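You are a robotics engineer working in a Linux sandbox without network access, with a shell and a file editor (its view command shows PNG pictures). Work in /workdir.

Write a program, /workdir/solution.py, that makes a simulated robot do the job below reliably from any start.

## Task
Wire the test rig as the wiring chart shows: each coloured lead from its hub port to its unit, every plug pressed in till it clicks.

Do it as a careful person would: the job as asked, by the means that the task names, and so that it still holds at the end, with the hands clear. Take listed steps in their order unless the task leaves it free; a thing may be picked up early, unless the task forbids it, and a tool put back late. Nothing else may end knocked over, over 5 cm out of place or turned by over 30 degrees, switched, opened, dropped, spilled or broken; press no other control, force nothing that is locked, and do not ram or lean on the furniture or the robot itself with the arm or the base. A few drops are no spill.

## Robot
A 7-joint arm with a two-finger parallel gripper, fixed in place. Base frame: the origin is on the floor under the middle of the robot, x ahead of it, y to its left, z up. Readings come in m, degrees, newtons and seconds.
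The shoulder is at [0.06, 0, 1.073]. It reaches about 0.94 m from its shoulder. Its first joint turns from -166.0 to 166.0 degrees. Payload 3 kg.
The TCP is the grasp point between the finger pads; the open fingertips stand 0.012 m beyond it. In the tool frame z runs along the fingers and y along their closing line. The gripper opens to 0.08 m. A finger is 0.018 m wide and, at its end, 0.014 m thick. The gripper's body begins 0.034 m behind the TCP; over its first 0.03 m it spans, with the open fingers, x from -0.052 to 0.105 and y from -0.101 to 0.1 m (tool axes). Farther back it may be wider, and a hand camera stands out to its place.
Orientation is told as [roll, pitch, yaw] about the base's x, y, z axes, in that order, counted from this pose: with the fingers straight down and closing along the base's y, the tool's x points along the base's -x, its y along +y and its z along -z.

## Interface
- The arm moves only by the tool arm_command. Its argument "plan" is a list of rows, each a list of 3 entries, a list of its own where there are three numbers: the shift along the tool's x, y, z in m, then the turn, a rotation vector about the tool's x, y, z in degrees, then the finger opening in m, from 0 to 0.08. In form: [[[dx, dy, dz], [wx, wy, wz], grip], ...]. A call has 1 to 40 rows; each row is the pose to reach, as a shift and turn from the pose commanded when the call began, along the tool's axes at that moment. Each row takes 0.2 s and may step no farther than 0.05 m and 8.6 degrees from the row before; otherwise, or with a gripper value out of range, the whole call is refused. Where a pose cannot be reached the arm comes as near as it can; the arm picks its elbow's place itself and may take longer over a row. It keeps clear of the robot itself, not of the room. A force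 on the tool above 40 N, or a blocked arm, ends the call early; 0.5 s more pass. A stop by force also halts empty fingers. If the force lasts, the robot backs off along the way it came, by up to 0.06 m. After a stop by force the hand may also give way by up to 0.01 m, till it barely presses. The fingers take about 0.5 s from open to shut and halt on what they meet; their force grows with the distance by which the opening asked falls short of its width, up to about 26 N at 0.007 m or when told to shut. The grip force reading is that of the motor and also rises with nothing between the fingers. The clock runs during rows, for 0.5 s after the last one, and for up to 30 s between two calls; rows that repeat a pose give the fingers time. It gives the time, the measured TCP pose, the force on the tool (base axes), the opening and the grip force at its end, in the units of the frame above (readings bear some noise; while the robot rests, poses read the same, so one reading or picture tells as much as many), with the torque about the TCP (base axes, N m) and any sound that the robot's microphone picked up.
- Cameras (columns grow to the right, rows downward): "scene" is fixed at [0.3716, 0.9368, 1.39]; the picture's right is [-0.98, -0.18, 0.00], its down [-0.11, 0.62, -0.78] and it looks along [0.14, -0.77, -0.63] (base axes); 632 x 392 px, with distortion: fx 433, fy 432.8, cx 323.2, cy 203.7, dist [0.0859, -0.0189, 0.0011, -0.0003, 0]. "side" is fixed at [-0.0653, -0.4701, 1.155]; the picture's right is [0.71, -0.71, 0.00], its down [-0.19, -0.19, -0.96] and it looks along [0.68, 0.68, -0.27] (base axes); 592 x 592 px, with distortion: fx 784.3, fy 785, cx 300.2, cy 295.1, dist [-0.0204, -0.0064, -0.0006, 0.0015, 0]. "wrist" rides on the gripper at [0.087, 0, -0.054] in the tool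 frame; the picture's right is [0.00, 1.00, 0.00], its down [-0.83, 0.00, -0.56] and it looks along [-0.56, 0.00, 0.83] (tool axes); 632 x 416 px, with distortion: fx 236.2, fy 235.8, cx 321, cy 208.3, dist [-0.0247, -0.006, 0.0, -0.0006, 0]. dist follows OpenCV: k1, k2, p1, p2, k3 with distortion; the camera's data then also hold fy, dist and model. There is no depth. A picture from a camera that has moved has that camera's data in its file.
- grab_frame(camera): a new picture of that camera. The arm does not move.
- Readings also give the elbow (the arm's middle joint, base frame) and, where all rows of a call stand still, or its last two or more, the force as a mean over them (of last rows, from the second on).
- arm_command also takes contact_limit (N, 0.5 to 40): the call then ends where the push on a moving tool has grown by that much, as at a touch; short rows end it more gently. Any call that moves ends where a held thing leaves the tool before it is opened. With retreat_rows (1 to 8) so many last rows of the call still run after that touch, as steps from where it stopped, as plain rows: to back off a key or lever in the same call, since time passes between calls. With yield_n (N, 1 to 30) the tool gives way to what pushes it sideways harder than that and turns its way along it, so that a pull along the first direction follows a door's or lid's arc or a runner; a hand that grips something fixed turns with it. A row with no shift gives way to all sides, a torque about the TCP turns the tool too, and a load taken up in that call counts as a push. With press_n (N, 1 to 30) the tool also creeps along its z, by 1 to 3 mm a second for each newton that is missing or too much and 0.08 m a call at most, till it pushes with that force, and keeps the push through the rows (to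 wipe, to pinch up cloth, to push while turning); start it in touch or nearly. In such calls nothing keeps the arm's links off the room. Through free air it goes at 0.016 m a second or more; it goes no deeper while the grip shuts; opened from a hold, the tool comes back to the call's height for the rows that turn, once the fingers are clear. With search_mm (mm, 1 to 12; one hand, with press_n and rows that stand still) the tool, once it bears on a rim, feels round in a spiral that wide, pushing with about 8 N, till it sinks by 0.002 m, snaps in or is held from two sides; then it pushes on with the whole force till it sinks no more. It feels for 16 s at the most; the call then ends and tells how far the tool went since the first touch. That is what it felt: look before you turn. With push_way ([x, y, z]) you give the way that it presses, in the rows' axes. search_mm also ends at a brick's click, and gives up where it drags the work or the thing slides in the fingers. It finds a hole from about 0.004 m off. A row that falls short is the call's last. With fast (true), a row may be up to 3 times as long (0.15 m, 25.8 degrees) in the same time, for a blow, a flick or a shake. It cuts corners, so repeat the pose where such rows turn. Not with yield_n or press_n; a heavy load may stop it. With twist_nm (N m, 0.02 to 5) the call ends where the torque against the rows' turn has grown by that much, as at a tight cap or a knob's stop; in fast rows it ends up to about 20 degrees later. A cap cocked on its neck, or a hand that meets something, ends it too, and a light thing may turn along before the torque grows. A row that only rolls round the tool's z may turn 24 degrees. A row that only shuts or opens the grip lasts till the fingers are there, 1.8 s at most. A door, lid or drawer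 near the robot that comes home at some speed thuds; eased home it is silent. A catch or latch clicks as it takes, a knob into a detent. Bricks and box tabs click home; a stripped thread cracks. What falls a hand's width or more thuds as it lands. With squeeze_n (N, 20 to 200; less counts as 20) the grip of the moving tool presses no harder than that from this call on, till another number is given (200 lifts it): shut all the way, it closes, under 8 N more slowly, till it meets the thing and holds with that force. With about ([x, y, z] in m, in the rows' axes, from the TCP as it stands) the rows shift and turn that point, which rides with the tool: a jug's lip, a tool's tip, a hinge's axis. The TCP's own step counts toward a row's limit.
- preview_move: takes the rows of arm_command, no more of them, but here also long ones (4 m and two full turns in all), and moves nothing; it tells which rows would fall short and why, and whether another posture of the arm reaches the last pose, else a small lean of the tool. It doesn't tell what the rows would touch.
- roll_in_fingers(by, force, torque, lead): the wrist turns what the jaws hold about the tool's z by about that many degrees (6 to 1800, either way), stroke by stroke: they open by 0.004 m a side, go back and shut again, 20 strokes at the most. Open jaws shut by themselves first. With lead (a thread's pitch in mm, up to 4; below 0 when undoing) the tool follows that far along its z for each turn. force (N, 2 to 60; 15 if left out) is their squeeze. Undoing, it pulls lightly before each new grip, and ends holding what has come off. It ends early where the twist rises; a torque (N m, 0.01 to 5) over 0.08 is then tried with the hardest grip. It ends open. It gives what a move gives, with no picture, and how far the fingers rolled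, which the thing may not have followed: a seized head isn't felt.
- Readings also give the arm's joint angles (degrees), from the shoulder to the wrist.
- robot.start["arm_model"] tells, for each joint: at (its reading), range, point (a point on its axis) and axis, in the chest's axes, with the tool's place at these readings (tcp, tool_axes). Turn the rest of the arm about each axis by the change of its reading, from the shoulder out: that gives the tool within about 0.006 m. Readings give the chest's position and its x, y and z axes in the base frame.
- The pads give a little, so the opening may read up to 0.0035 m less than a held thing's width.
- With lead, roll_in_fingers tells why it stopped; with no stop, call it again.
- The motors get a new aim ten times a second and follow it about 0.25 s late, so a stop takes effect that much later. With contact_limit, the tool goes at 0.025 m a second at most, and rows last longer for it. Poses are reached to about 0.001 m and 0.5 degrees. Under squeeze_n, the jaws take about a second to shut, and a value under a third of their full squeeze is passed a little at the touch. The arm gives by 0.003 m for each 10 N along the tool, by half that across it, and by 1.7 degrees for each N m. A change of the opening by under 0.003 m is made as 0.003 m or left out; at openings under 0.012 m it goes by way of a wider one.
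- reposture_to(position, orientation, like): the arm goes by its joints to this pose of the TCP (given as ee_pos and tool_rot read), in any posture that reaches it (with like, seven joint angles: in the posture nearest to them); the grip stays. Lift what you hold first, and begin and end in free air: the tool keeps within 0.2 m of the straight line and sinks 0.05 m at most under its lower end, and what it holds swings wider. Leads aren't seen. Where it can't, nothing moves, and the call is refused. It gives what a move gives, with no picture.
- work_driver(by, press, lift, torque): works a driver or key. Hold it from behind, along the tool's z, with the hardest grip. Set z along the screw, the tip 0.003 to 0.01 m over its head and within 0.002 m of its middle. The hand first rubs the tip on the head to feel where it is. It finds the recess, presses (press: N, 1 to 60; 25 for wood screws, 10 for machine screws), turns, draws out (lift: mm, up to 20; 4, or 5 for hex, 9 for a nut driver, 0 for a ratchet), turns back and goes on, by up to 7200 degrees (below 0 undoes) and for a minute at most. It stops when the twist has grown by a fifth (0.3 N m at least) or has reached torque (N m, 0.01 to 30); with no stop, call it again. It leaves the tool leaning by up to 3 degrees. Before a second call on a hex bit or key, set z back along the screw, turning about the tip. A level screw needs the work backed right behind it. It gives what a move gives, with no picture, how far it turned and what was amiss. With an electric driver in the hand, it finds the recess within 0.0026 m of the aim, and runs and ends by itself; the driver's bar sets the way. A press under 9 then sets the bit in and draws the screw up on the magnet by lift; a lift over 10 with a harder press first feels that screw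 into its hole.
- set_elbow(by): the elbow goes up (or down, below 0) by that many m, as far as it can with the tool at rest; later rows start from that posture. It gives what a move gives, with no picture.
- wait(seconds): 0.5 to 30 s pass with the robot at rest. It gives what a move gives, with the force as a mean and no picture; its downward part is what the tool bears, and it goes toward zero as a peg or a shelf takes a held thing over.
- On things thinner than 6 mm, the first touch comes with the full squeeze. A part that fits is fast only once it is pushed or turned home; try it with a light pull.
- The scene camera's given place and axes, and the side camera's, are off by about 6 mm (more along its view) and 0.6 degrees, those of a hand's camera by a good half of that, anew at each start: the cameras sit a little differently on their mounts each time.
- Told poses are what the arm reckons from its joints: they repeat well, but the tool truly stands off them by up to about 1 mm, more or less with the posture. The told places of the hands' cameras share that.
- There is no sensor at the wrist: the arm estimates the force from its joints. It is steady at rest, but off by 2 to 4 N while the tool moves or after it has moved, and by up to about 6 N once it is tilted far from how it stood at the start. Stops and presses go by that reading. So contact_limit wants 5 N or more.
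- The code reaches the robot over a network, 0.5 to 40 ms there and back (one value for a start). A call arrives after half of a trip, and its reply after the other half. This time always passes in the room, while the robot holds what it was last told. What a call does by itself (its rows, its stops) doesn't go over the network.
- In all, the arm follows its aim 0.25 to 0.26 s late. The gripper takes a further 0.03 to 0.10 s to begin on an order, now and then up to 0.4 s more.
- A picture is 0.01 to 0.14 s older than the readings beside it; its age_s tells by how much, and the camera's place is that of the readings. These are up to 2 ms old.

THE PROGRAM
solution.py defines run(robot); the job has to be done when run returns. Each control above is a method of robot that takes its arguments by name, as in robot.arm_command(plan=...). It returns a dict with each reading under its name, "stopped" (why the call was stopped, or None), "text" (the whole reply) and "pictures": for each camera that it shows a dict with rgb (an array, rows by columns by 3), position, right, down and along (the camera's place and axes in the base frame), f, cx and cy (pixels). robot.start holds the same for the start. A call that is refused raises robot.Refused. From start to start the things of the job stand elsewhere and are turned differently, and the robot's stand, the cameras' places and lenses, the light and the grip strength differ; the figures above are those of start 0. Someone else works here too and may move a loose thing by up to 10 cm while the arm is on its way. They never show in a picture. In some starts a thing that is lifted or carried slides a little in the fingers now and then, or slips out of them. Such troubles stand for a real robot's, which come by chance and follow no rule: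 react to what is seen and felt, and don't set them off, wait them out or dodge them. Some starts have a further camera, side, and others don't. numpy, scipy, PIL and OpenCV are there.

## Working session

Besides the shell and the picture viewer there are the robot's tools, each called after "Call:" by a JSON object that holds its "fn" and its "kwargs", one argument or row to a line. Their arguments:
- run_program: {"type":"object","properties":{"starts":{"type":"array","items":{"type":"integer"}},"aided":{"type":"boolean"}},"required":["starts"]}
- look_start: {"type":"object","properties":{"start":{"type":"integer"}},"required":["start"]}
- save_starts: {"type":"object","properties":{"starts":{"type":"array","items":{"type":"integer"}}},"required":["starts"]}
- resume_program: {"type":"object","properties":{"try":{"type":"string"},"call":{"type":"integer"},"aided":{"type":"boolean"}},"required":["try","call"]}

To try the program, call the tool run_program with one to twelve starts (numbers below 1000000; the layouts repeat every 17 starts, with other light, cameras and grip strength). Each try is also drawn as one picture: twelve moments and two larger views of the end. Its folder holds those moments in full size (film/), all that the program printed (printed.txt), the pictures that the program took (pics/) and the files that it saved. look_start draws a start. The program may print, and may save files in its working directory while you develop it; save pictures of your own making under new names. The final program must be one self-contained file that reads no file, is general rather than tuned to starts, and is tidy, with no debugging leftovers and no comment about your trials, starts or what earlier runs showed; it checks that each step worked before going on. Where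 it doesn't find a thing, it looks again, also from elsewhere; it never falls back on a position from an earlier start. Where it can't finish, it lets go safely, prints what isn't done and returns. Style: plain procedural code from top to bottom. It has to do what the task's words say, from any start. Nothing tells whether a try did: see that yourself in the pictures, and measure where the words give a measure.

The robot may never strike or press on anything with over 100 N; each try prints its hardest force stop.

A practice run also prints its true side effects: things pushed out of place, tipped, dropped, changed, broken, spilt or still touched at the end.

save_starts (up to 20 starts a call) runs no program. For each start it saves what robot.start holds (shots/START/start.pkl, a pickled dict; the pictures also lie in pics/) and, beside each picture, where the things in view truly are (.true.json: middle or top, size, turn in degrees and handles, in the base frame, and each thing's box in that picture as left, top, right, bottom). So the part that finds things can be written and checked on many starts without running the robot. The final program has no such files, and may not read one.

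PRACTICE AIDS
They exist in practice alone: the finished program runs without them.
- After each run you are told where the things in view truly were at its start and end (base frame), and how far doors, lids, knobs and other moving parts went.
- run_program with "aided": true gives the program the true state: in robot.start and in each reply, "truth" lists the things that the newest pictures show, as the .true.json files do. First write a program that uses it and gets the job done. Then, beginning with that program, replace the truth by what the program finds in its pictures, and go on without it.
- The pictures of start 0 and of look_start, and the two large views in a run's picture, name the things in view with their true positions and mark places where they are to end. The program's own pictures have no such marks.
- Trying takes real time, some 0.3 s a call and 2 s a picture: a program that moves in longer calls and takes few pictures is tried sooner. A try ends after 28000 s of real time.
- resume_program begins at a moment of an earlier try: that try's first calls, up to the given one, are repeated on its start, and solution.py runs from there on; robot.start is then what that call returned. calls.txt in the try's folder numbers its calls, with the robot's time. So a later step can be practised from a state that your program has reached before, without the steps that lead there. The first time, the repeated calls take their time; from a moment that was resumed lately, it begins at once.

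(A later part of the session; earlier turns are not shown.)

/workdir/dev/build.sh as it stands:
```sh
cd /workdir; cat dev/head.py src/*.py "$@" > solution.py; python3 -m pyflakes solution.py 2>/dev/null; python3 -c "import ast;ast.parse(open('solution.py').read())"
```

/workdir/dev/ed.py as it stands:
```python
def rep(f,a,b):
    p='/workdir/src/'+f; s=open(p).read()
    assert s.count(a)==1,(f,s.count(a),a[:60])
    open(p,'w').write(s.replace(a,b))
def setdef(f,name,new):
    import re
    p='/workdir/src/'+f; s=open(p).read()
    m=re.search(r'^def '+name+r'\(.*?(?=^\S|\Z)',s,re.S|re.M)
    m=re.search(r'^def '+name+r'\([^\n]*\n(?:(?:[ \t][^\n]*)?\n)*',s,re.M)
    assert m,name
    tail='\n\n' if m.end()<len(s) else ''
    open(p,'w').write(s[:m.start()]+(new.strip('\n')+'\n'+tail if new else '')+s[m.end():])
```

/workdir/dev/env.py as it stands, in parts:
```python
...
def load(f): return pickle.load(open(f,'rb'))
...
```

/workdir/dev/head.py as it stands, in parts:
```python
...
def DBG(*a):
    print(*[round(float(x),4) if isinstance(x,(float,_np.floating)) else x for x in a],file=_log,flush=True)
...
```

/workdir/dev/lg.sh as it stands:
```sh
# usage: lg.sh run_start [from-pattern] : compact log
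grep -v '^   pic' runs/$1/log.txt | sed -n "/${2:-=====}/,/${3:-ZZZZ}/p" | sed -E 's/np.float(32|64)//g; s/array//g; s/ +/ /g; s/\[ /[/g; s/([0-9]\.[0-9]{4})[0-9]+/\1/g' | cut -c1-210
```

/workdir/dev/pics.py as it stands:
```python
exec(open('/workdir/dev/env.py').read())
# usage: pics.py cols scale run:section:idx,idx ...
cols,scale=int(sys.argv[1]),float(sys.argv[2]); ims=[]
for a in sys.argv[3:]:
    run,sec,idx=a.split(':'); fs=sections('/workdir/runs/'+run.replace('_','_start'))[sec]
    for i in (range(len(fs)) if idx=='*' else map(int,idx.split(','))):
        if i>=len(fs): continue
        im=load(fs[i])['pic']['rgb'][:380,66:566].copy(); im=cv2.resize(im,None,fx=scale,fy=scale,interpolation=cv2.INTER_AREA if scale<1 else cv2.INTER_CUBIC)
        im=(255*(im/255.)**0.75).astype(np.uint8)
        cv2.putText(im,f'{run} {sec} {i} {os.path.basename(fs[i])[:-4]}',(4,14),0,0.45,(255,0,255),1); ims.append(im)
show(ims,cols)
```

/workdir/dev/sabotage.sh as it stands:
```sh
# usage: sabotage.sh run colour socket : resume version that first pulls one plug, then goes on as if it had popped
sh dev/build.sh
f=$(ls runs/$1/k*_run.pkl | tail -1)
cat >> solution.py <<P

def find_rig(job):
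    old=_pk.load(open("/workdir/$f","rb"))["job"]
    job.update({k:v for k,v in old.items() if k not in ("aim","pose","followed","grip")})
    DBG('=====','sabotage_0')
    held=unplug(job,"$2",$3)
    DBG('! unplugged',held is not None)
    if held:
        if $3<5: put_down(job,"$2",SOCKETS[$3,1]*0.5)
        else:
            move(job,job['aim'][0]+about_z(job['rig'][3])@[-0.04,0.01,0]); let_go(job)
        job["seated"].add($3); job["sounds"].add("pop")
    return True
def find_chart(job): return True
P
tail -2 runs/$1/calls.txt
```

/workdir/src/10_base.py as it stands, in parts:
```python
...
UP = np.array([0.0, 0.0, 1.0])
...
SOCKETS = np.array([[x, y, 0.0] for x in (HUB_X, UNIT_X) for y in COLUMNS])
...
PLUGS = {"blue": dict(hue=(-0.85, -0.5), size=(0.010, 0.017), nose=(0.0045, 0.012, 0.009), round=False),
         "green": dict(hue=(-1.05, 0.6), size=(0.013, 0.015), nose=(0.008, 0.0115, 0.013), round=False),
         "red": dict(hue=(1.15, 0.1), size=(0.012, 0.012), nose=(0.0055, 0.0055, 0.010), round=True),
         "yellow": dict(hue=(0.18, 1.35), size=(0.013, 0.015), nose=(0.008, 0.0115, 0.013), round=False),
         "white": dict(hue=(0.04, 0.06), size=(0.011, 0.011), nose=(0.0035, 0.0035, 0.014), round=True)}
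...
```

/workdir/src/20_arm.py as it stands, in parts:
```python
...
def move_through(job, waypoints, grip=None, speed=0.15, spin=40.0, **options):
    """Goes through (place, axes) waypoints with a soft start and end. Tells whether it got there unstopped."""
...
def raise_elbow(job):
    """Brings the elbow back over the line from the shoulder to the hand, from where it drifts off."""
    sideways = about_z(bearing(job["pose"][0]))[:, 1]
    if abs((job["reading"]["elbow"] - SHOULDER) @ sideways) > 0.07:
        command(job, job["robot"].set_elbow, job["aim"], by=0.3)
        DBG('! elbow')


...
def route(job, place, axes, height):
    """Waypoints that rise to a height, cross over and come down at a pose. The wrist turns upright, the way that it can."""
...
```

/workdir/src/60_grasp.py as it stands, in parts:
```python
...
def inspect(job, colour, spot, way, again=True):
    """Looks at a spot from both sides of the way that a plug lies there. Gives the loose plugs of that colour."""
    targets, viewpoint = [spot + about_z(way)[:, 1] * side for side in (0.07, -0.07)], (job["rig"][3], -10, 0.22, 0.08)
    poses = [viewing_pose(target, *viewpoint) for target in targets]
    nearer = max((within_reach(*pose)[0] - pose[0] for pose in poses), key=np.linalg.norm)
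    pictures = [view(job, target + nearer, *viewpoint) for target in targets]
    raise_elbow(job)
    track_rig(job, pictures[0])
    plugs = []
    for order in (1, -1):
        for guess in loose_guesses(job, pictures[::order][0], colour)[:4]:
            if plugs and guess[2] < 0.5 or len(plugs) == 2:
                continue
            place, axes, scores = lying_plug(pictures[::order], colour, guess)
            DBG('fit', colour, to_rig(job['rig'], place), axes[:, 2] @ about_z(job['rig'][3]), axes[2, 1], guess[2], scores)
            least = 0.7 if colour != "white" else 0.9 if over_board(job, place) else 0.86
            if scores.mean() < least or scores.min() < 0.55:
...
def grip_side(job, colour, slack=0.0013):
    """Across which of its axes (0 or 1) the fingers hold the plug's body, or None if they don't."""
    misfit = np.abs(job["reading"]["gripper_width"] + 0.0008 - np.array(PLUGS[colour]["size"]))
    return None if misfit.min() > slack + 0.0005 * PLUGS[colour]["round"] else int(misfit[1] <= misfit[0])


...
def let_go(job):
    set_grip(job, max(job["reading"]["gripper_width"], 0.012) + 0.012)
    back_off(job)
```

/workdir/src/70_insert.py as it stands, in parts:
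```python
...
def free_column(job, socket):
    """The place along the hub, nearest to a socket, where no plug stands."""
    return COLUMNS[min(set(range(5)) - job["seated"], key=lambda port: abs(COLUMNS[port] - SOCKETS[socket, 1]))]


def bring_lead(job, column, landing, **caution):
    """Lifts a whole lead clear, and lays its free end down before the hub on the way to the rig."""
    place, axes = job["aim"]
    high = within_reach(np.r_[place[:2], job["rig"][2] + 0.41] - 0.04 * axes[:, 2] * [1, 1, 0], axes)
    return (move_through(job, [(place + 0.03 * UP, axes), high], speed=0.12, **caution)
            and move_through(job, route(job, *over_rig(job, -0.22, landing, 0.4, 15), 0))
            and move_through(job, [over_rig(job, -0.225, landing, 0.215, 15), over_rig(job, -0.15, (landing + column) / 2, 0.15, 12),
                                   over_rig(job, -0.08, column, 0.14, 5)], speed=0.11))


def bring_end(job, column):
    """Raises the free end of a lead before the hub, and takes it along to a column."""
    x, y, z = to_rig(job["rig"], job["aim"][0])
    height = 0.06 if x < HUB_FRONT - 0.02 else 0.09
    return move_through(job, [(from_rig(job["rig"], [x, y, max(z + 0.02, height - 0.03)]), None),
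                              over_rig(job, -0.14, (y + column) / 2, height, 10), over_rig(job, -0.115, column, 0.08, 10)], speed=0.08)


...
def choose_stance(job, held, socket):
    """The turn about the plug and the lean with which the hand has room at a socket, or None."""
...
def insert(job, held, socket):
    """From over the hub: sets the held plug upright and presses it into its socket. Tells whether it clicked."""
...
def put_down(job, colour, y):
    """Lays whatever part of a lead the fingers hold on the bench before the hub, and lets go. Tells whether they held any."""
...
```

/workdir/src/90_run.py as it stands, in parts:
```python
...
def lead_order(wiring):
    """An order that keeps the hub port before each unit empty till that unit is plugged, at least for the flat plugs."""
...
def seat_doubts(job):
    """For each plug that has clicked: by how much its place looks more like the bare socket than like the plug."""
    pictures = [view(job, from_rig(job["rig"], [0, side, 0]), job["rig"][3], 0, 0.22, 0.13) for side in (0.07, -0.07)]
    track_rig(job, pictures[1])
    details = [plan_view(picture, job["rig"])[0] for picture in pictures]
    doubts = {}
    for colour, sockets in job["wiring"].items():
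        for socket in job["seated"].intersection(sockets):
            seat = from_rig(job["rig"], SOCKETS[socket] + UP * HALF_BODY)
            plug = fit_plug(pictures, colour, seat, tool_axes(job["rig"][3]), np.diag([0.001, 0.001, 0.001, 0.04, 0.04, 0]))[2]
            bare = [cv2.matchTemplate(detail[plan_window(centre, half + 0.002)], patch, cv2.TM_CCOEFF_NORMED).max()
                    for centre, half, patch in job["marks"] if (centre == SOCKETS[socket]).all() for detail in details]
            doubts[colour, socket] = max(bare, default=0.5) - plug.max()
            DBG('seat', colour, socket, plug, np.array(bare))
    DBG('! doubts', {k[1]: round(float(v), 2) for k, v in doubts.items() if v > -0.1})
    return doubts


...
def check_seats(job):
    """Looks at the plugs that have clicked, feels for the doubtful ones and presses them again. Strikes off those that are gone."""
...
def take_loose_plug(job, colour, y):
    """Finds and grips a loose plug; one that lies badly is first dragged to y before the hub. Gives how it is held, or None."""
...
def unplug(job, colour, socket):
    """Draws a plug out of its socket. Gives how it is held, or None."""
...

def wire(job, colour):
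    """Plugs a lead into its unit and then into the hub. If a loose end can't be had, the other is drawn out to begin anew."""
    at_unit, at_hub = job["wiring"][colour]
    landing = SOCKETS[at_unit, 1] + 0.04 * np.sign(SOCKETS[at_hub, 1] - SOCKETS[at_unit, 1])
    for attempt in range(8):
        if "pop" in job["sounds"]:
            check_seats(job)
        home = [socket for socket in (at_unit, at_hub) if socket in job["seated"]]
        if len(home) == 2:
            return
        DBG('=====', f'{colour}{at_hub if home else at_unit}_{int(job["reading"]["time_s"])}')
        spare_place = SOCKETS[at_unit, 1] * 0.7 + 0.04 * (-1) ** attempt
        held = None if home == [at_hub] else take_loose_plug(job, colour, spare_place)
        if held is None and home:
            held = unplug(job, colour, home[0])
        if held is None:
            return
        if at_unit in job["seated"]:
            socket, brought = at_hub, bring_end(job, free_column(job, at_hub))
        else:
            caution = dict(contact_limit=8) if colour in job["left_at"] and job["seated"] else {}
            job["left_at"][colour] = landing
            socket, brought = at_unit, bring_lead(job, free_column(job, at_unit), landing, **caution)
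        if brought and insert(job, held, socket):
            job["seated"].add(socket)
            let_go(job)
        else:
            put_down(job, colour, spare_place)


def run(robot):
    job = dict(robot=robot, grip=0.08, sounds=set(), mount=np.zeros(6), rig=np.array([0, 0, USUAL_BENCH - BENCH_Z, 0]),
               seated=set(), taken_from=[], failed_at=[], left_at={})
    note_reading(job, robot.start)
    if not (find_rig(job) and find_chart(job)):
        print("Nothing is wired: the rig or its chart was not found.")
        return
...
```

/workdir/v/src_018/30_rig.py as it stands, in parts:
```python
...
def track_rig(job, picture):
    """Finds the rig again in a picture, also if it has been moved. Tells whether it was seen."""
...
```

```bash
cd /workdir && python3 dev/sm.py 020_start56; sh dev/lg.sh 020_start56 | cut -c1-150 | head -20; sh dev/sabotage.sh 019_start56 yellow 8
```

```text
# 020_start56
 515 sabotage_0 !grip_seated 2 (0, 28) <pop@523> !unplugged True NF@527 !doubts {2: 1.03} !grip_seated 2 (0, 28)
 542 green2_542 look0.86 r0.51 c4.7 side1 a45 |0/28 w3 f-0.4 in(0,0) <snap17> !doubts {} end 589.8
===== sabotage_0
! grip_seated 2 (0, 28)
 . 517.6 [-0.0948 0.0009 0.0544] [0.3, -27.9, -5.8] F [-1. -1.1 0.6] w 0.0282 0.0 q [89, 27, -48, 139, -24, 4, 77] 
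 . 520.1 [-0.0808 0.0005 0.0225] [0.3, -27.9, -5.8] F [-1.6 0.3 0.2] w 0.0282 0.0 q [83, 33, -43, 136, -23, 0, 77] 
 . 521.0 [-0.0807 0.0006 0.0226] [0.3, -27.9, -5.8] F [-1.5 0.7 0.2] w 0.0146 31.0 q [83, 33, -43, 136, -23, 0, 77] 
 true picked green rig [-0.079 0.0006 0.0126] tool [0.0032 -0.0001 0.0096] yaw -89 tilt 1
 . 523.4 [-0.0806 0.0002 0.0475] [0.3, -27.9, -5.8] F [0.7 -0.6 -1.7] w 0.0146 30.9 q [85, 29, -45, 137, -23, 3, 76] pop
! unplugged True
 . 525.7 [-0.1498 0.0005 0.0206] [-0.1, 0.0, -5.5] F [0.8 -0.9 0.3] w 0.0146 31.2 q [57, 21, -12, 136, 10, 23, 41] 
 . 527.8 [-0.1505 0.0005 -0.0101] [-0.2, 0.0, -5.5] F [0.8 -0.7 0.3] w 0.0146 31.4 q [55, 25, -10, 135, 12, 20, 39] 
NOT FOLLOWED stopped in row 2: the force on the tool changed by as much as was asked; the commanded pose now lies on the row's line, as far along as t
 . 528.7 [-0.1506 0.0005 -0.0102] [-0.1, 0.0, -5.5] F [0.6 -0.8 0.2] w 0.0266 0.0 q [55, 25, -10, 135, 12, 20, 39] 
 . 530.5 [-0.1502 0.0002 0.0725] [-0.1, 0.0, -5.5] F [-0.1 -0.3 -2.5] w 0.0266 0.1 q [58, 13, -14, 137, 6, 30, 44] 
{'blue': (7, 4), 'green': (5, 2), 'red': (6, 0), 'yellow': (8, 1), 'white': (9, 3)} [0.5735 0.3307 0.7924 -5.6237] [0.8857 0.1792 0.7924 1.6849]
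 . 532.0 [-0.0419 0.0686 0.1661] [0.3, 0.3, -5.9] F [-0.3 -0.8 -1.7] w 0.08 0.0 q [53, 20, -14, 108, 7, 51, 41] 
 . 533.4 [-0.0434 -0.0705 0.1652] [0.5, 0.1, -5.9] F [0.3 -0.2 -1.4] w 0.08 0.1 q [47, 6, -18, 129, 3, 44, 33] 
track 18 [0.122 -0.0993 0.0191]
seat blue 4 [0.7844 0.5171] [0.2641 0.2386]
seat blue 7 [0.7518 0.6712] [0.0767 0.3041]
seat green 2 [-0.0728 -0.0869] [0.9535 0.9338]
359 515.7 s arm_command
360 515.8 s grab_frame
```

Call:
{"fn": "resume_program", "kwargs": {
  "try": "019_start56",
  "call": 359,
  "aided": true
}}

```text
start 56: the program ran to its end; ended at 1791 s after 585 calls; force stops 0; side effects: none; picture: runs/021_start56/film.png
truly, at the start (base frame, m): red lead middle [0.671, 0.007, 0.757]; red plug middle [0.689, 0.108, 0.76], turned -178.0 degrees; red plug middle [0.645, 0.106, 0.76], turned -178.0 degrees; yellow lead middle [0.425, -0.002, 0.757]; yellow plug middle [0.443, 0.1, 0.76], turned -178.0 degrees; yellow plug middle [0.399, 0.098, 0.76], turned -178.0 degrees; green lead middle [0.753, 0.01, 0.757]; green plug middle [0.771, 0.113, 0.76], turned -178.0 degrees; green plug middle [0.727, 0.111, 0.76], turned -178.0 degrees; white lead middle [0.507, 0.001, 0.757]; white plug middle [0.525, 0.104, 0.76], turned -178.0 degrees; white plug middle [0.481, 0.102, 0.76], turned -178.0 degrees; blue lead middle [0.589, 0.004, 0.757]; blue plug middle [0.607, 0.105, 0.759], turned -178.0 degrees; blue plug middle [0.563, 0.103, 0.759], turned -178.0 degrees; test rig middle [0.573, 0.331, 0.785], turned -96.0 degrees
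truly, at the end (base frame, m): red lead middle [0.596, 0.408, 0.829]; red plug middle [0.505, 0.442, 0.807], turned 174.0 degrees; red plug middle [0.605, 0.379, 0.806], turned -96.0 degrees; yellow lead middle [0.449, 0.314, 0.782]; yellow plug middle [0.428, 0.338, 0.769], turned 140.0 degrees; yellow plug middle [0.44, 0.331, 0.756], turned -18.0 degrees; green lead middle [0.563, 0.423, 0.811]; green plug middle [0.495, 0.339, 0.805], turned -95.0 degrees; green plug middle [0.611, 0.431, 0.805], turned -94.0 degrees; white lead middle [0.576, 0.294, 0.85]; white plug middle [0.59, 0.224, 0.804], turned -63.0 degrees; white plug middle [0.49, 0.287, 0.804], turned 65.0 degrees; blue lead middle [0.585, 0.278, 0.826]; blue plug middle [0.485, 0.236, 0.807], turned 84.0 degrees; blue plug middle [0.601, 0.329, 0.807], turned -96.0 degrees; test rig middle [0.573, 0.331, 0.785], turned -96.0 degrees
The yellow lead is not wired.
```

```bash
cd /workdir && python3 dev/sm.py 021_start56 | cut -c1-200
```

```text
# 021_start56
 515 sabotage_0 !grip_seated 8 (0, 12) <pop@523> !unplugged True !doubts {8: 0.83} !grip_seated 8 (0, 12)
 539 yellow1_539 !grip_seated 1 (0, 28) <pop@547> NF@567 NF@572
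 575 yellow8_575 !elbow !again nograsp look0.66 NF@600 r0.0 c2.4 side0 a60 |None/None NF@632
 635 yellow8_635 look0.41 r-0.0 c4.2 side1 a85 |0/12 t62 w11 f-6.7 f-6.3 NF@710
 713 yellow8_713 !again look0.80 r0.0 c2.3 side0 a60 |None/None NF@762
 765 yellow8_765 look0.28 look0.86 r-0.0 c1.4 side0 a44 |None/None NF@835
 837 yellow8_837 look0.54 look0.59 look0.55 !drag 1 nograsp look0.56 look0.49 !doubts {}
 907 yellow8_907 nograsp look0.52 nograsp look0.51 nograsp look0.57 r-0.26 c4.9 side0 a79 |None/None
 976 yellow8_976 !elbow look0.73 r0.06 c2.1 side0 a59 |None/None
1025 yellow8_1025 look0.54 look0.82 NF@1062 NF@1063 !blocked look0.75 r0.0 c1.4 side0 a44 |None/None NF@1121
1123 yellow8_1123 look0.53 look0.49 look0.57 !drag 1 nograsp look0.60 nograsp look0.52 r0.3 c5.4 side0 a85 |None/None
1226 yellow8_1226 !elbow look0.60 !elbow nograsp look0.54 r0.26 c4.8 side0 a80 |None/None
1287 yellow8_1287 look0.68 nograsp look0.66 nograsp !elbow nograsp look0.62 r0.42 c5.6 side0 a75 |None/None
1359 yellow8_1359 !elbow look0.58 r-0.24 c4.7 side0 a79 |None/None
1405 yellow8_1405 look0.36 nograsp look0.46 nograsp !elbow look0.33 nograsp !drag 22 !elbow look0.49 r0.97 c10.0 side0 a80 |None/None !doubts {}
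1514 yellow8_1514 !elbow nograsp look0.78 r0.0 c1.4 side0 a44 |None/None NF@1566
1569 yellow8_1569 !elbow !elbow !elbow !elbow !doubts {} end 1791.4
```

```bash
cd /workdir && cat > /tmp/t.py <<'EOF'
exec(open('/workdir/dev/env.py').read())
seen={}
for r in sorted(glob.glob('/workdir/runs/01[6-9]_*')):
    fs=sorted(glob.glob(r+'/k*_run.pkl'))
    if fs: seen[int(r.split('start')[1])%17]=load(fs[-1])['job']
pickle.dump(seen,open('/workdir/dev/jobs.pkl','wb'))
for k,job in sorted(seen.items()):
    job['seated']=set(); out=[]
    for c in lead_order(job['wiring']):
        for s in job['wiring'][c]:
            r=[]
            for side in ((1,) if PLUGS[c]['round'] else (1,0)):
                held=dict(colour=c,side=side,pivot=np.array([-0.005,0,0.008]),length=0.019+PLUGS[c]['nose'][2])
                st=choose_stance(job,held,s); r.append('NONE' if st is None else '%d/%d'%st)
            out.append(f'{c[0]}{s}:'+','.join(r)); job['seated'].add(s)
    print(k,np.round(job['rig'][[0,1,3]],2),' '.join(out))
EOF
python3 /tmp/t.py
```

```text
0 [  0.54   0.45 -20.61] b7:0/28,NONE b4:0/28,90/28 g5:0/28,NONE g2:0/28,-90/28 r6:0/28 r0:0/28 y8:0/28,NONE y1:0/28,-90/28 w9:30/28 w3:0/28
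1 [0.67 0.32 4.59] b7:0/28,NONE b4:0/28,90/28 g5:0/28,NONE g2:0/28,90/20 r6:0/28 r0:0/28 y8:0/28,NONE y1:0/28,90/20 w9:30/28 w3:0/28
2 [ 0.67  0.34 13.36] b7:0/28,NONE b4:0/28,90/28 g5:0/28,NONE g2:0/28,-90/28 r6:0/28 r0:0/28 y8:0/28,NONE y1:0/28,-90/28 w9:30/28 w3:0/28
3 [  0.56   0.39 -10.43] b7:0/28,NONE b4:0/28,90/28 g5:0/28,NONE g2:0/28,90/20 r6:0/28 r0:0/28 y8:0/28,NONE y1:0/28,90/20 w9:30/28 w3:0/28
4 [  0.54   0.49 -11.07] b7:0/28,NONE b4:0/28,90/28 g5:0/28,NONE g2:0/28,-90/28 r6:0/28 r0:0/28 y8:0/28,NONE y1:0/28,90/20 w9:30/28 w3:0/28
5 [ 0.57  0.33 -5.62] b7:0/28,NONE b4:0/28,90/28 g5:0/28,NONE g2:0/28,90/20 r6:0/28 r0:0/28 y8:0/28,NONE y1:0/28,90/20 w9:30/28 w3:0/28
6 [ 0.57  0.46 -1.45] b7:0/28,NONE b4:0/28,90/28 g5:0/28,NONE g2:0/28,90/20 r6:0/28 r0:0/28 y8:0/28,NONE y1:0/28,90/20 w9:30/28 w3:0/28
7 [  0.82  -0.1  -17.99] b7:0/28,NONE b4:0/28,90/28 g5:0/28,NONE g2:0/28,-90/28 r6:0/28 r0:0/28 y8:0/28,NONE y1:0/28,-90/28 w9:30/28 w3:0/28
8 [ 0.62  0.5  -4.62] b7:0/28,NONE b4:0/28,90/28 g5:0/28,NONE g2:0/28,90/20 r6:0/28 r0:0/28 y8:0/28,NONE y1:0/28,90/20 w9:30/28 w3:0/28
9 [ 0.67  0.38 11.03] b7:0/28,NONE b4:0/28,90/28 g5:0/28,NONE g2:0/28,-90/28 r6:0/28 r0:0/28 y8:0/28,NONE y1:0/28,-90/28 w9:30/28 w3:0/28
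10 [ 0.67  0.44 -3.61] b7:0/28,NONE b4:0/28,90/28 g5:0/28,NONE g2:0/28,90/20 r6:0/28 r0:0/28 y8:0/28,NONE y1:0/28,90/20 w9:30/28 w3:0/28
11 [0.68 0.43 4.88] b7:0/28,NONE b4:0/28,90/28 g5:0/28,NONE g2:0/28,90/20 r6:0/28 r0:0/28 y8:0/28,NONE y1:0/28,90/20 w9:30/28 w3:0/28
12 [ 0.63  0.36 -9.64] b7:0/28,NONE b4:0/28,90/28 g5:0/28,NONE g2:0/28,90/20 r6:0/28 r0:0/28 y8:0/28,NONE y1:0/28,90/20 w9:30/28 w3:0/28
13 [ 0.54  0.49 29.05] b7:0/28,NONE b4:0/28,90/28 g5:0/28,NONE g2:0/28,-90/28 r6:0/28 r0:0/28 y8:0/28,NONE y1:0/28,-90/28 w9:30/28 w3:0/28
14 [0.7  0.43 6.33] b7:0/28,NONE b4:0/28,90/28 g5:0/28,NONE g2:0/28,-90/28 r6:0/28 r0:0/28 y8:0/28,NONE y1:0/28,-90/28 w9:30/28 w3:0/28
15 [  0.65   0.41 -24.38] b7:0/28,NONE b4:0/28,90/28 g5:0/28,NONE g2:0/28,-90/28 r6:0/28 r0:0/28 y8:0/28,NONE y1:0/28,90/20 w9:30/28 w3:0/28
16 [0.7  0.35 9.66] b7:0/28,NONE b4:0/28,90/28 g5:0/28,NONE g2:0/28,-90/28 r6:0/28 r0:0/28 y8:0/28,NONE y1:0/28,-90/28 w9:30/28 w3:0/28
```

```bash
cd /workdir && sh dev/lg.sh 021_start56 yellow8_635 yellow8_713 | sed -n '/^held/,$p' | cut -c1-140; python3 dev/pics.py 4 0.8 021_56:yellow8_575:0,1 021_56:yellow8_635:0,2,3,4 021_56:yellow8_837:0,2 021_56:yellow8_1569:0,1,2,3
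```

```text
held {'colour': 'yellow', 'side': 1, 'pivot': ([-0.0003, -0. , 0.0061]), 'angle': (85.1040), 'length': (0.0318)}
 true picked yellow rig [-0.1656 -0.0695 -0.0354] tool [0.0129 -0.0006 0.0091] yaw 103 tilt 90
 . 667.4 [-0.1485 -0.0652 0.4096] [0.4, 5.1, 7.9] F [-1. -0.6 -2.2] w 0.0142 31.0 q [47, -16, -8, 116, 0, 84, 30] 
 . 668.8 [-0.2197 -0.0127 0.4004] [0.0, -14.9, -5.4] F [0.7 -1.3 -0.1] w 0.0142 30.8 q [48, -25, 4, 129, -11, 68, 61] 
 . 672.7 [-0.0806 0.0516 0.14 ] [0.1, -5.0, -5.8] F [-1.4 0.9 -1.2] w 0.0142 31.5 q [37, 15, 5, 121, -7, 40, 53] 
track 17 [-0.0591 -0.2383 -0.0107]
stance 0 12
 . 675.2 [-0.1181 0.0517 0.0184] [0.1, -0.2, -5.5] F [-0.5 -0.4 0.6] w 0.0142 30.5 q [40, 27, 3, 124, -4, 28, 52] 
 . 675.9 [-0.1181 0.0517 0.0184] [0.1, -0.2, -5.5] F [-0.4 -0.4 0.6] w 0.0147 4.8 q [40, 27, 3, 124, -4, 28, 52] 
 . 678.6 [-0.1182 0.0515 -0.0078] [0.0, -0.3, -5.5] F [0.6 0.5 2.9] w 0.0149 5.4 q [40, 30, 3, 123, -4, 25, 53] 
 . 679.4 [-0.1179 0.0516 -0.0081] [-0.2, 0.1, -5.5] F [0.1 -0.1 3.1] w 0.0142 31.5 q [40, 31, 3, 123, -4, 26, 52] 
 true tipped yellow rig [-0.1283 0.052 -0.0204] tool [0.0104 0.0004 0.0123] yaw 90 tilt 62
 . 681.1 [-0.118 0.0515 0.0865] [0.0, 0.1, -5.4] F [-0.3 1.6 -1.3] w 0.0142 30.9 q [39, 18, 5, 124, -2, 36, 51] 
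 . 683.1 [-0.0371 0.0519 0.0572] [0.1, -28.0, -5.6] F [-0.4 0.5 0. ] w 0.0142 31.3 q [59, 28, -21, 122, -41, 15, 87] 
track 15 [0.6301 0.2248 0.0081]
 true carried yellow rig [-0.0414 0.0513 0.0416] tool [0.0106 -0.0004 0.012 ] yaw 90 tilt 34
 . 685.0 [-0.0363 0.0519 0.0265] [0.0, -27.9, -5.6] F [-1.4 0.3 2.2] w 0.0142 31.6 q [60, 33, -23, 120, -42, 12, 89] 
 . 685.7 [-0.0363 0.052 0.0266] [0.0, -27.9, -5.6] F [-1.5 0.2 2.2] w 0.0149 4.0 q [60, 33, -22, 120, -42, 12, 89] 
 . 688.4 [-0.058 0.0513 0.0301] [0.3, -11.9, -5.7] F [2.4 0.1 -1. ] w 0.0149 5.1 q [40, 29, 0, 120, -21, 22, 65] 
 . 689.4 [-0.0579 0.0514 0.0301] [0.2, -11.9, -5.7] F [1.5 0. -0.9] w 0.0141 30.7 q [40, 29, 0, 120, -21, 22, 65] 
 true wiped yellow rig [-0.0515 0.0513 0.0106] tool [-0.0023 -0.0001 0.0204] yaw 90 tilt 11
 . 690.7 [-0.0559 0.0517 0.0499] [0.3, -11.9, -5.7] F [-1.2 -0.8 -0.9] w 0.0141 30.3 q [39, 26, 0, 120, -20, 25, 63] 
 . 696.8 [0.0131 -0.0632 0.0445] [0.4, -12.2, -5.7] F [-1.9 -0.1 14.3] w 0.0141 31.2 q [29, 25, -3, 126, -15, 18, 47] 
 . 697.8 [0.0131 -0.0632 0.0445] [0.4, -12.2, -5.7] F [-0.2 1.1 8.4] w 0.0141 31.2 q [29, 25, -3, 126, -15, 18, 47] 
lean 0.003 depth -6.7137 [-0.2 1.1 8.4] [-0.09 -0.15 -0.02] set()
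felt -6.7137
 . 698.5 [0.0122 -0.0637 0.0462] [0.3, -11.9, -5.7] F [-0.1 1.5 0. ] w 0.0141 30.9 q [29, 24, -2, 126, -15, 19, 47] 
 . 699.6 [0.0128 -0.0409 0.044 ] [0.2, -12.0, -5.7] F [-2.3 -3.6 11.3] w 0.0141 30.9 q [31, 26, -2, 123, -15, 20, 49] 
 . 700.6 [0.0127 -0.0409 0.0441] [0.3, -12.1, -5.7] F [-0.2 -2. 6.6] w 0.0141 31.2 q [31, 26, -2, 123, -15, 20, 49] 
lean 0.003 depth -6.3137 [-0.2 -2. 6.6] [0.1 -0.39 -0.01] set()
felt -6.3137
 . 701.3 [0.0124 -0.0408 0.0463] [0.3, -11.9, -5.7] F [-0.8 -1.8 0.3] w 0.0141 31.1 q [31, 26, -2, 123, -15, 20, 49] 
 . 706.8 [-0.0999 0.052 0.1004] [0.2, -9.7, -5.5] F [-0.4 -0.2 1.3] w 0.0141 31.1 q [39, 17, 4, 126, -16, 30, 62] 
track 19 [-0.6142 -0.2792 -0.0013]
 . 709.1 [-0.1503 0.0031 0.0202] [-0.1, 0.1, -5.7] F [-0.5 1.3 1.2] w 0.0141 31.0 q [35, 20, 7, 135, -6, 23, 54] 
 . 710.8 [-0.1499 0.0037 0.0006] [-0.1, 0.1, -5.7] F [0.9 -0.8 0.1] w 0.0141 31.1 q [35, 23, 7, 135, -7, 21, 55] 
NOT FOLLOWED stopped in row 2: the force on the tool changed by as much as was asked; the commanded pose now lies on the row's line, as far 
 . 711.5 [-0.1499 0.0037 0.0005] [-0.1, 0.1, -5.7] F [0.7 -0.8 0.4] w 0.0261 0.0 q [35, 24, 7, 135, -7, 21, 55] 
 . 713.2 [-0.1502 0.0028 0.0822] [-0.1, 0.1, -5.7] F [-1.2 -0.6 -0.8] w 0.0261 0.0 q [33, 11, 9, 136, -3, 31, 52] 
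===== yellow8_713
```

View /workdir/v/a.png

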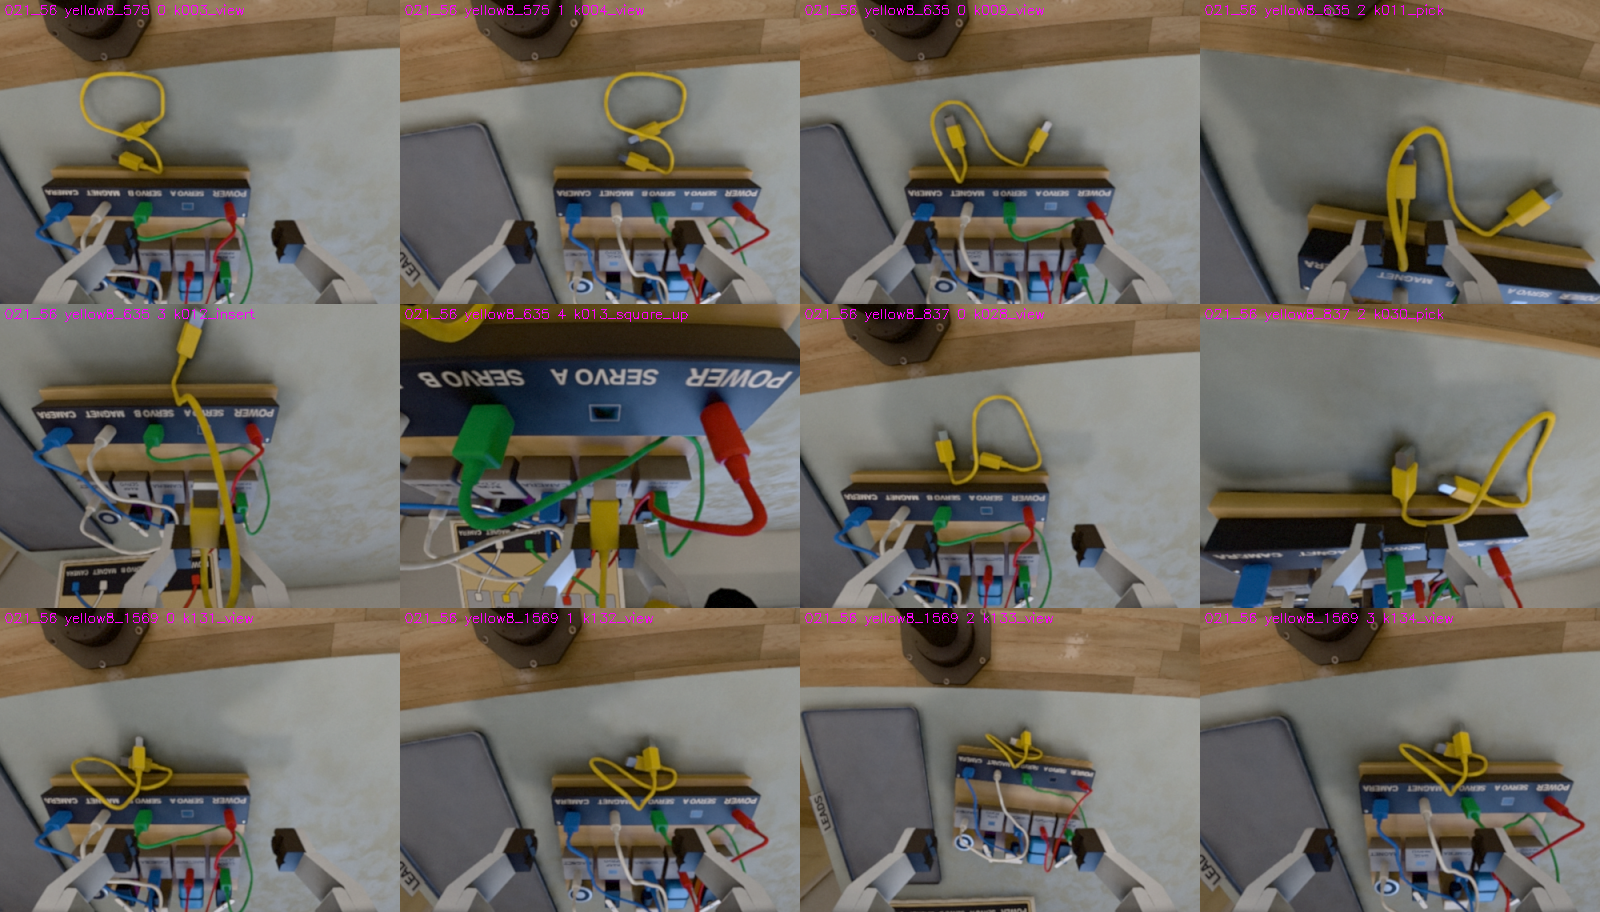

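```bash
cd /workdir && sh dev/lg.sh 021_start56 yellow1_539 yellow8_575 | cut -c1-170; grep -c . runs/021_start56/log.txt; ls runs/021_start56/film
```

```text
===== yellow1_539
! grip_seated 1 (0, 28)
 . 541.4 [-0.0952 0.0533 0.0552] [0.0, -27.8, -5.7] F [-0. -1. 0.1] w 0.028 0.1 q [101, 38, -50, 131, 21, 10, 45] 
 . 543.8 [-0.0804 0.0515 0.0231] [0.0, -27.8, -5.7] F [-1.5 -0.2 0.4] w 0.028 0.1 q [93, 42, -44, 128, 22, 6, 44] 
 . 544.8 [-0.0803 0.052 0.0232] [0.2, -27.8, -5.7] F [-1.7 1. 0.8] w 0.0146 31.0 q [93, 42, -44, 128, 22, 6, 44] 
 true picked yellow rig [-0.079 0.0521 0.0126] tool [0.0038 -0. 0.01 ] yaw 90 tilt 1
 . 547.1 [-0.0806 0.0519 0.0486] [0.0, -27.7, -5.7] F [-0.8 -1.9 -2.3] w 0.0146 31.0 q [97, 39, -48, 129, 21, 9, 44] pop
 . 562.3 [-0.0982 0.0511 0.4108] [0.0, -27.7, -5.7] F [-1. -0.2 -2.3] w 0.0146 31.0 q [147, 29, -111, 114, 9, 55, 40] 
 . 565.2 [-0.2194 -0.0127 0.401 ] [0.2, -14.9, -5.8] F [0. 0.9 -1.3] w 0.0146 30.6 q [132, 85, -129, 123, 60, 103, 5] 
 . 567.1 [-0.2225 -0.0131 0.2916] [0.2, -15.0, -5.8] F [-1.2 0.8 0.1] w 0.0146 31.5 q [136, 98, -120, 135, 72, 102, 4] 
NOT FOLLOWED None []
 . 571.3 [-0.1503 0.003 0.0192] [0.0, 0.1, -5.7] F [0.6 -1.2 -0.5] w 0.0146 31.4 q [122, 79, -79, 129, 88, 75, 0] 
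 . 572.8 [-0.1498 0.0036 0.0053] [0.0, 0.1, -5.7] F [1.4 -0.4 0.7] w 0.0146 30.9 q [121, 79, -77, 128, 89, 73, 0] 
NOT FOLLOWED stopped in row 2: the force on the tool changed by as much as was asked; the commanded pose now lies on the row's line, as far along as the tool got []
 . 573.7 [-0.1499 0.0036 0.0053] [0.0, 0.1, -5.7] F [1.3 -0.5 -0.3] w 0.0266 0.1 q [121, 79, -77, 128, 89, 73, 0] 
 . 575.5 [-0.1507 0.0036 0.0868] [0.0, 0.0, -5.7] F [-0. -1. -1.6] w 0.0266 0.0 q [124, 75, -87, 129, 80, 79, 1] 
===== yellow8_575
1115
00_513s.png
01_571s.png
02_667s.png
03_750s.png
04_835s.png
05_928s.png
06_1106s.png
07_1226s.png
08_1368s.png
09_1519s.png
10_1693s.png
11_1791s.png
```

```bash
cd /workdir && cat > /tmp/e.py <<'EOF'
exec(open('/workdir/dev/ed.py').read())
rep('70_insert.py','''    return (move_through(job, [(place + 0.03 * UP, axes), high], speed=0.12, **caution)
            and move_through(job, route(''','''    if not move_through(job, [(place + 0.03 * UP, axes), high], speed=0.12, **caution):
        return False
    raise_elbow(job)
    return (move_through(job, route(''')
rep('90_run.py','''    track_rig(job, pictures[1])
''','''    raise_elbow(job)
    track_rig(job, pictures[1])
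''')
setdef('90_run.py','wire','''
def wire(job, colour):
    """Plugs a lead into its unit and then into the hub.

    If a loose end can't be had, the other is drawn out to begin anew. The hand has no room at a unit with a plug that it
    holds by the narrow side, so such a plug goes into its hub port first and is drawn out again by the wide side.
    """
    at_unit, at_hub = job["wiring"][colour]
    landing = SOCKETS[at_unit, 1] + 0.04 * np.sign(SOCKETS[at_hub, 1] - SOCKETS[at_unit, 1])
    for attempt in range(8):
        if "pop" in job["sounds"]:
            check_seats(job)
        home = [socket for socket in (at_unit, at_hub) if socket in job["seated"]]
        if len(home) == 2:
            return
        DBG('=====', f'{colour}{at_hub if home else at_unit}_{int(job["reading"]["time_s"])}')
        near_unit = SOCKETS[at_unit, 1] * 0.7 + 0.04 * (-1) ** attempt
        held = None if home == [at_hub] else take_loose_plug(job, colour, near_unit)
        if held is None and home:
            held = unplug(job, colour, home[0])
        if held is None:
            return
        if at_unit in job["seated"]:
            brought = bring_end(job, free_column(job, at_hub))
            socket, spare_place = at_hub, near_unit
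        else:
            caution = dict(contact_limit=8) if colour in job["left_at"] and job["seated"] else {}
            job["left_at"][colour] = landing
            brought = bring_lead(job, free_column(job, at_unit), landing, **caution)
            socket, spare_place = at_hub if grip_side(job, colour) == 0 else at_unit, landing - np.copysign(0.16, landing)
        if brought and insert(job, held, socket):
            job["seated"].add(socket)
            let_go(job)
        else:
            put_down(job, colour, spare_place)
''')
EOF
python3 /tmp/e.py; sh dev/sabotage.sh 019_start56 yellow 8
```

```text
359 515.7 s arm_command
360 515.8 s grab_frame
```

Call:
{"fn": "resume_program", "kwargs": {
  "try": "019_start56",
  "call": 359,
  "aided": true
}}

```text
start 56: the program ran to its end; ended at 1569 s after 630 calls; force stops 1, the hardest at 40 N; side effects: none; picture: runs/022_start56/film.png
truly, at the start (base frame, m): red lead middle [0.671, 0.007, 0.757]; red plug middle [0.689, 0.108, 0.76], turned -178.0 degrees; red plug middle [0.645, 0.106, 0.76], turned -178.0 degrees; yellow lead middle [0.425, -0.002, 0.757]; yellow plug middle [0.443, 0.1, 0.76], turned -178.0 degrees; yellow plug middle [0.399, 0.098, 0.76], turned -178.0 degrees; green lead middle [0.753, 0.01, 0.757]; green plug middle [0.771, 0.113, 0.76], turned -178.0 degrees; green plug middle [0.727, 0.111, 0.76], turned -178.0 degrees; white lead middle [0.507, 0.001, 0.757]; white plug middle [0.525, 0.104, 0.76], turned -178.0 degrees; white plug middle [0.481, 0.102, 0.76], turned -178.0 degrees; blue lead middle [0.589, 0.004, 0.757]; blue plug middle [0.607, 0.105, 0.759], turned -178.0 degrees; blue plug middle [0.563, 0.103, 0.759], turned -178.0 degrees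; test rig middle [0.573, 0.331, 0.785], turned -96.0 degrees
truly, at the end (base frame, m): red lead middle [0.597, 0.407, 0.828]; red plug middle [0.505, 0.442, 0.806], turned 173.0 degrees; red plug middle [0.605, 0.379, 0.806], turned -96.0 degrees; yellow lead middle [0.572, 0.348, 0.842]; yellow plug middle [0.596, 0.276, 0.805], turned -95.0 degrees; yellow plug middle [0.5, 0.39, 0.805], turned -96.0 degrees; green lead middle [0.563, 0.422, 0.811]; green plug middle [0.495, 0.338, 0.805], turned -96.0 degrees; green plug middle [0.611, 0.431, 0.805], turned -94.0 degrees; white lead middle [0.577, 0.295, 0.846]; white plug middle [0.59, 0.225, 0.804], turned -61.0 degrees; white plug middle [0.49, 0.287, 0.804], turned 66.0 degrees; blue lead middle [0.585, 0.276, 0.826]; blue plug middle [0.485, 0.235, 0.807], turned 83.0 degrees; blue plug middle [0.601, 0.329, 0.807], turned -96.0 degrees; test rig middle [0.573, 0.331, 0.785], turned -96.0 degrees
```

```bash
cd /workdir && python3 dev/sm.py 022_start56 | cut -c1-200
```

```text
# 022_start56
 515 sabotage_0 !grip_seated 8 (0, 12) <pop@523> !unplugged True !doubts {8: 0.82} !grip_seated 8 (0, 12)
 539 yellow1_539 !grip_seated 1 (0, 28) <pop@546> !elbow NF@565 NF@573
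 576 yellow8_576 !elbow look0.81 r-0.0 c1.4 side0 a45 !elbow |90/20 w3 f0.8 in(0,0) <snap15>
 653 yellow1_653 !grip_seated 1 (0, 28) <pop@663> |0/12 w4 f-0.6 in(0,0) R <snap19> R
 716 yellow1_716 !again nograsp !again nograsp !drag 312 !again nograsp !drag 487 NF@767 !again nograsp !drag 490 NF@788 !again nograsp !drag 489 NF@808 !again nograsp !drag 483 NF@829 !grip_seated 8 
 902 yellow1_902 !again nograsp !again nograsp !drag 458 NF@930 !again nograsp !drag 556 NF@950 !again nograsp !drag 677 NF@971 !again nograsp !drag 507 NF@990 !again nograsp !drag 506 NF@1009 !grip_s
1074 yellow1_1074 !again !elbow nograsp !again nograsp !drag 420 NF@1102 !again nograsp !drag 726 NF@1123 !again nograsp !drag 598 NF@1144 !again nograsp !drag 593 NF@1164 NF@1165 !again !elbow nogras
1239 yellow1_1239 !again !elbow nograsp !again nograsp !drag 455 NF@1271 !again nograsp !drag 458 NF@1291 !again nograsp !drag 663 NF@1310 !again !elbow nograsp !drag 507 NF@1330 !again nograsp !drag 
1412 yellow1_1412 !again nograsp !again !elbow nograsp !drag 436 NF@1438 !again nograsp !drag 718 NF@1457 !again nograsp !drag 348 NF@1476 !again nograsp !drag 465 NF@1496 NF@1502 !again look0.74 r0.8
```

```bash
cd /workdir && sh dev/lg.sh 022_start56 yellow1_539 yellow8_576 | cut -c1-170 | sed -n '7,14p'; sh dev/lg.sh 022_start56 yellow1_716 yellow1_902 | grep -vE '^(fit|track)' | cut -c1-150 | sed -n '6,8p;12,22p;28,36p';  sh dev/lg.sh 022_start56 yellow1_716 yellow1_902 | sed -n '/grip_seated/,$p' | grep -vE '^(fit|track)' | cut -c1-150 | head -14; grep -B3 "passed its limit" runs/022_start56/log.txt | cut -c1-200; python3 dev/pics.py 4 0.8 022_56:yellow1_653:0,1 022_56:yellow1_716:0,1 022_56:yellow1_902:0,1 022_56:yellow1_1412:0,1
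```

```text
 . 546.9 [-0.0801 0.0523 0.0481] [0.2, -27.9, -5.7] F [-1.1 -1.8 -2. ] w 0.0146 31.1 q [97, 39, -48, 129, 21, 9, 44] pop
 . 562.1 [-0.0985 0.052 0.4104] [0.1, -27.9, -5.7] F [-1. -1.2 -2. ] w 0.0146 31.1 q [148, 28, -111, 115, 8, 55, 41] 
 . 563.2 [-0.0984 0.0517 0.4106] [0.1, -27.9, -5.7] F [-1. -0.2 -1.6] w 0.0146 30.9 q [158, 19, -117, 115, -3, 54, 49] 
! elbow
 . 564.7 [-0.2197 -0.0125 0.4006] [-0.1, -15.1, -5.4] F [-0.4 0.6 -0.1] w 0.0146 31.2 q [163, 48, -128, 127, 28, 74, 28] 
 . 565.6 [-0.2197 -0.0123 0.397 ] [-0.1, -15.1, -5.4] F [-1.1 0.3 0.9] w 0.0146 30.9 q [163, 48, -128, 128, 29, 74, 28] 
NOT FOLLOWED None []
 . 571.6 [-0.1505 0.1487 0.021 ] [0.3, 0.0, -5.9] F [0.9 -1.7 0. ] w 0.0146 30.8 q [101, 52, -53, 107, 56, 50, 25] 
 . 725.0 [-0.0587 -0.0113 0.1266] [-0.1, 10.1, -5.5] F [0.7 -0.4 0.5] w 0.08 0.0 q [18, 17, 16, 118, 1, 52, 38] 
plug yellow [-0.1254 -0.0215 -0.0243] [-0.13 0.83 -0.55] roll -0.05 cost None err [-0.5 -0.8 0.3] -2 66
 . 730.1 [-0.1443 0.0579 0.1239] [-0.1, 10.1, -5.5] F [-0.3 0.4 0.7] w 0.08 0.1 q [25, 16, 20, 121, 2, 49, 48] 
 . 737.7 [-0.0585 -0.0105 0.1258] [-0.1, 10.1, -5.5] F [-1.1 -0.6 -0.3] w 0.08 0.0 q [18, 17, 16, 118, 1, 52, 38] 
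plug yellow [-0.1257 -0.0214 -0.0237] [-0.16 0.86 -0.48] roll 0.87 cost None err [-0.9 -1. 1. ] 2 -32
! drag 312
 . 743.1 [-0.1262 -0.021 0.0332] [-0.2, -14.9, -5.6] F [-1.1 -0.3 1.8] w 0.0298 0.0 q [29, 18, 8, 139, -48, 17, 87] 
 . 746.4 [-0.1263 -0.0217 -0.0153] [-0.1, -14.9, -5.5] F [-1.2 -0.4 5.6] w 0.0298 0.1 q [31, 26, 3, 135, -59, 13, 98] 
 . 747.3 [-0.1264 -0.0215 -0.0154] [-0.1, -14.9, -5.5] F [-1.1 -0.3 4.3] w 0.0 23.9 q [31, 26, 3, 135, -59, 13, 98] 
 . 748.2 [-0.1267 -0.0226 -0.0154] [-0.1, -14.9, -5.5] F [-1.7 -0.8 3.7] w 0.0238 0.1 q [31, 26, 3, 135, -59, 13, 98] 
 . 750.0 [-0.1438 -0.0221 0.0628] [-0.1, -14.9, -5.5] F [-0.5 -0.4 -0.6] w 0.024 0.0 q [26, 12, 13, 142, -42, 19, 84] 
 . 751.7 [-0.1438 0.0573 0.124 ] [0.0, 10.2, -5.5] F [0.4 0.5 -0.2] w 0.0798 0.0 q [24, 16, 21, 121, 2, 49, 48] 
 . 753.3 [-0.1433 -0.0821 0.1244] [0.1, 10.2, -5.5] F [0.4 -0.9 0.7] w 0.0798 0.0 q [16, 1, 17, 141, 8, 45, 33] 
! again
 . 767.1 [-0.1292 -0.0194 -0.0098] [-0.1, -14.8, -5.6] F [0. 1. 2.6] w 0.0294 0.1 q [32, 25, 3, 136, -57, 13, 96] 
NOT FOLLOWED stopped in row 11: the force on the tool changed by as much as was asked; the commanded pose now lies on the row's line, as far along as 
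 . 768.0 [-0.1291 -0.0193 -0.0104] [-0.1, -14.8, -5.6] F [0.1 0.3 2.5] w 0.0 21.6 q [32, 25, 3, 136, -57, 13, 96] 
 . 769.7 [-0.1291 -0.0193 -0.0103] [-0.1, -14.8, -5.6] F [0.7 0.3 1.8] w 0.024 0.1 q [32, 25, 3, 136, -57, 13, 96] 
 . 771.5 [-0.1473 -0.0189 0.0695] [-0.1, -14.7, -5.6] F [0. 0.6 -1.1] w 0.024 0.1 q [27, 11, 13, 143, -40, 20, 82] 
 . 773.2 [-0.1446 0.0585 0.1232] [0.0, 10.2, -5.6] F [1.1 -0.3 0.9] w 0.08 0.1 q [25, 16, 20, 121, 2, 49, 48] 
 . 774.9 [-0.1435 -0.0824 0.1235] [0.1, 10.1, -5.6] F [0.4 -0.4 1.4] w 0.08 0.0 q [17, 1, 16, 141, 8, 45, 33] 
! again
 . 779.0 [-0.2027 -0.0038 0.1214] [0.0, 10.1, -5.6] F [0.5 -0.3 2.8] w 0.08 0.0 q [23, 4, 22, 138, 9, 44, 44] 
! grip_seated 8 (0, 12)
 . 835.3 [0.0196 -0.0517 0.0587] [-0.1, -12.0, -5.4] F [-0. 0.4 2.5] w 0.028 0.1 q [22, 24, 4, 123, -21, 22, 51] 
 . 837.9 [0.026 -0.0519 0.0229] [-0.1, -11.9, -5.4] F [-0.6 -0.5 4. ] w 0.028 0.1 q [23, 30, 2, 121, -23, 19, 53] 
 . 838.8 [0.0256 -0.0515 0.0226] [0.1, -11.8, -5.4] F [-0.6 0.1 4.6] w 0.0142 31.5 q [23, 30, 3, 121, -23, 19, 52] 
 true picked yellow rig [0.0267 -0.0515 0.0126] tool [0.001 -0.0001 0.01 ] yaw -89 tilt 1
 . 841.1 [0.0266 -0.0523 0.0473] [-0.1, -11.9, -5.4] F [-1.1 0.2 -1.1] w 0.0144 30.7 q [22, 26, 4, 122, -21, 22, 51] pop
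 . 856.3 [0.0181 -0.0519 0.4096] [-0.1, -11.9, -5.4] F [-0.6 0.3 -1. ] w 0.0144 31.0 q [19, 0, 9, 102, -7, 68, 37] 
 . 858.6 [-0.2201 -0.012 0.3994] [-0.1, -14.9, -5.3] F [-0. 0.3 1.4] w 0.0144 30.9 q [28, -27, 21, 129, -2, 67, 54] 
 . 862.6 [-0.0803 0.052 0.14 ] [0.0, -5.3, -5.4] F [-0.7 -0.6 0. ] w 0.0144 30.8 q [17, 17, 25, 120, -16, 41, 59] 
stance 0 12
 . 864.6 [-0.0459 0.0529 0.0539] [-0.2, -27.9, -5.3] F [-0.9 0.5 2.1] w 0.0144 30.7 q [35, 27, 3, 120, -62, 23, 100] 
 true carried yellow rig [-0.0424 0.0521 0.0446] tool [0.0007 -0.0007 0.0101] yaw -90 tilt 17
 . 866.2 [-0.0456 0.0515 0.0268] [-0.2, -27.7, -5.2] F [0.3 0.5 5.6] w 0.0144 31.5 q [36, 30, 1, 119, -65, 21, 103] 
 . 867.5 [-0.0453 0.0519 0.027 ] [0.0, -28.0, -5.4] F [0.5 0.4 5.4] w 0.0149 4.3 q [37, 30, 1, 119, -66, 21, 104] 
   . 1164.7 [-0.1282 -0.     -0.0099] [0.1, -15.0, -5.6] F [-0.1 -1.6  1.8] w 0.0294 0.0 q [17, 28, 20, 132, -66, 20, 103] 
NOT FOLLOWED stopped in row 11: the force on the tool changed by as much as was asked; the commanded pose now lies on the row's line, as far along as the tool got []
   . 1165.4 [-0.1281  0.0002 -0.0098] [0.1, -15.1, -5.6] F [-1.2 -3.2  5.5] w 0.013 0.0 q [17, 28, 20, 132, -66, 20, 103] 
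NOT FOLLOWED stopped in row 1: the force on the tool passed its limit at 40 N (the readings are from after the stop); the commanded pose is now the measured one []
```

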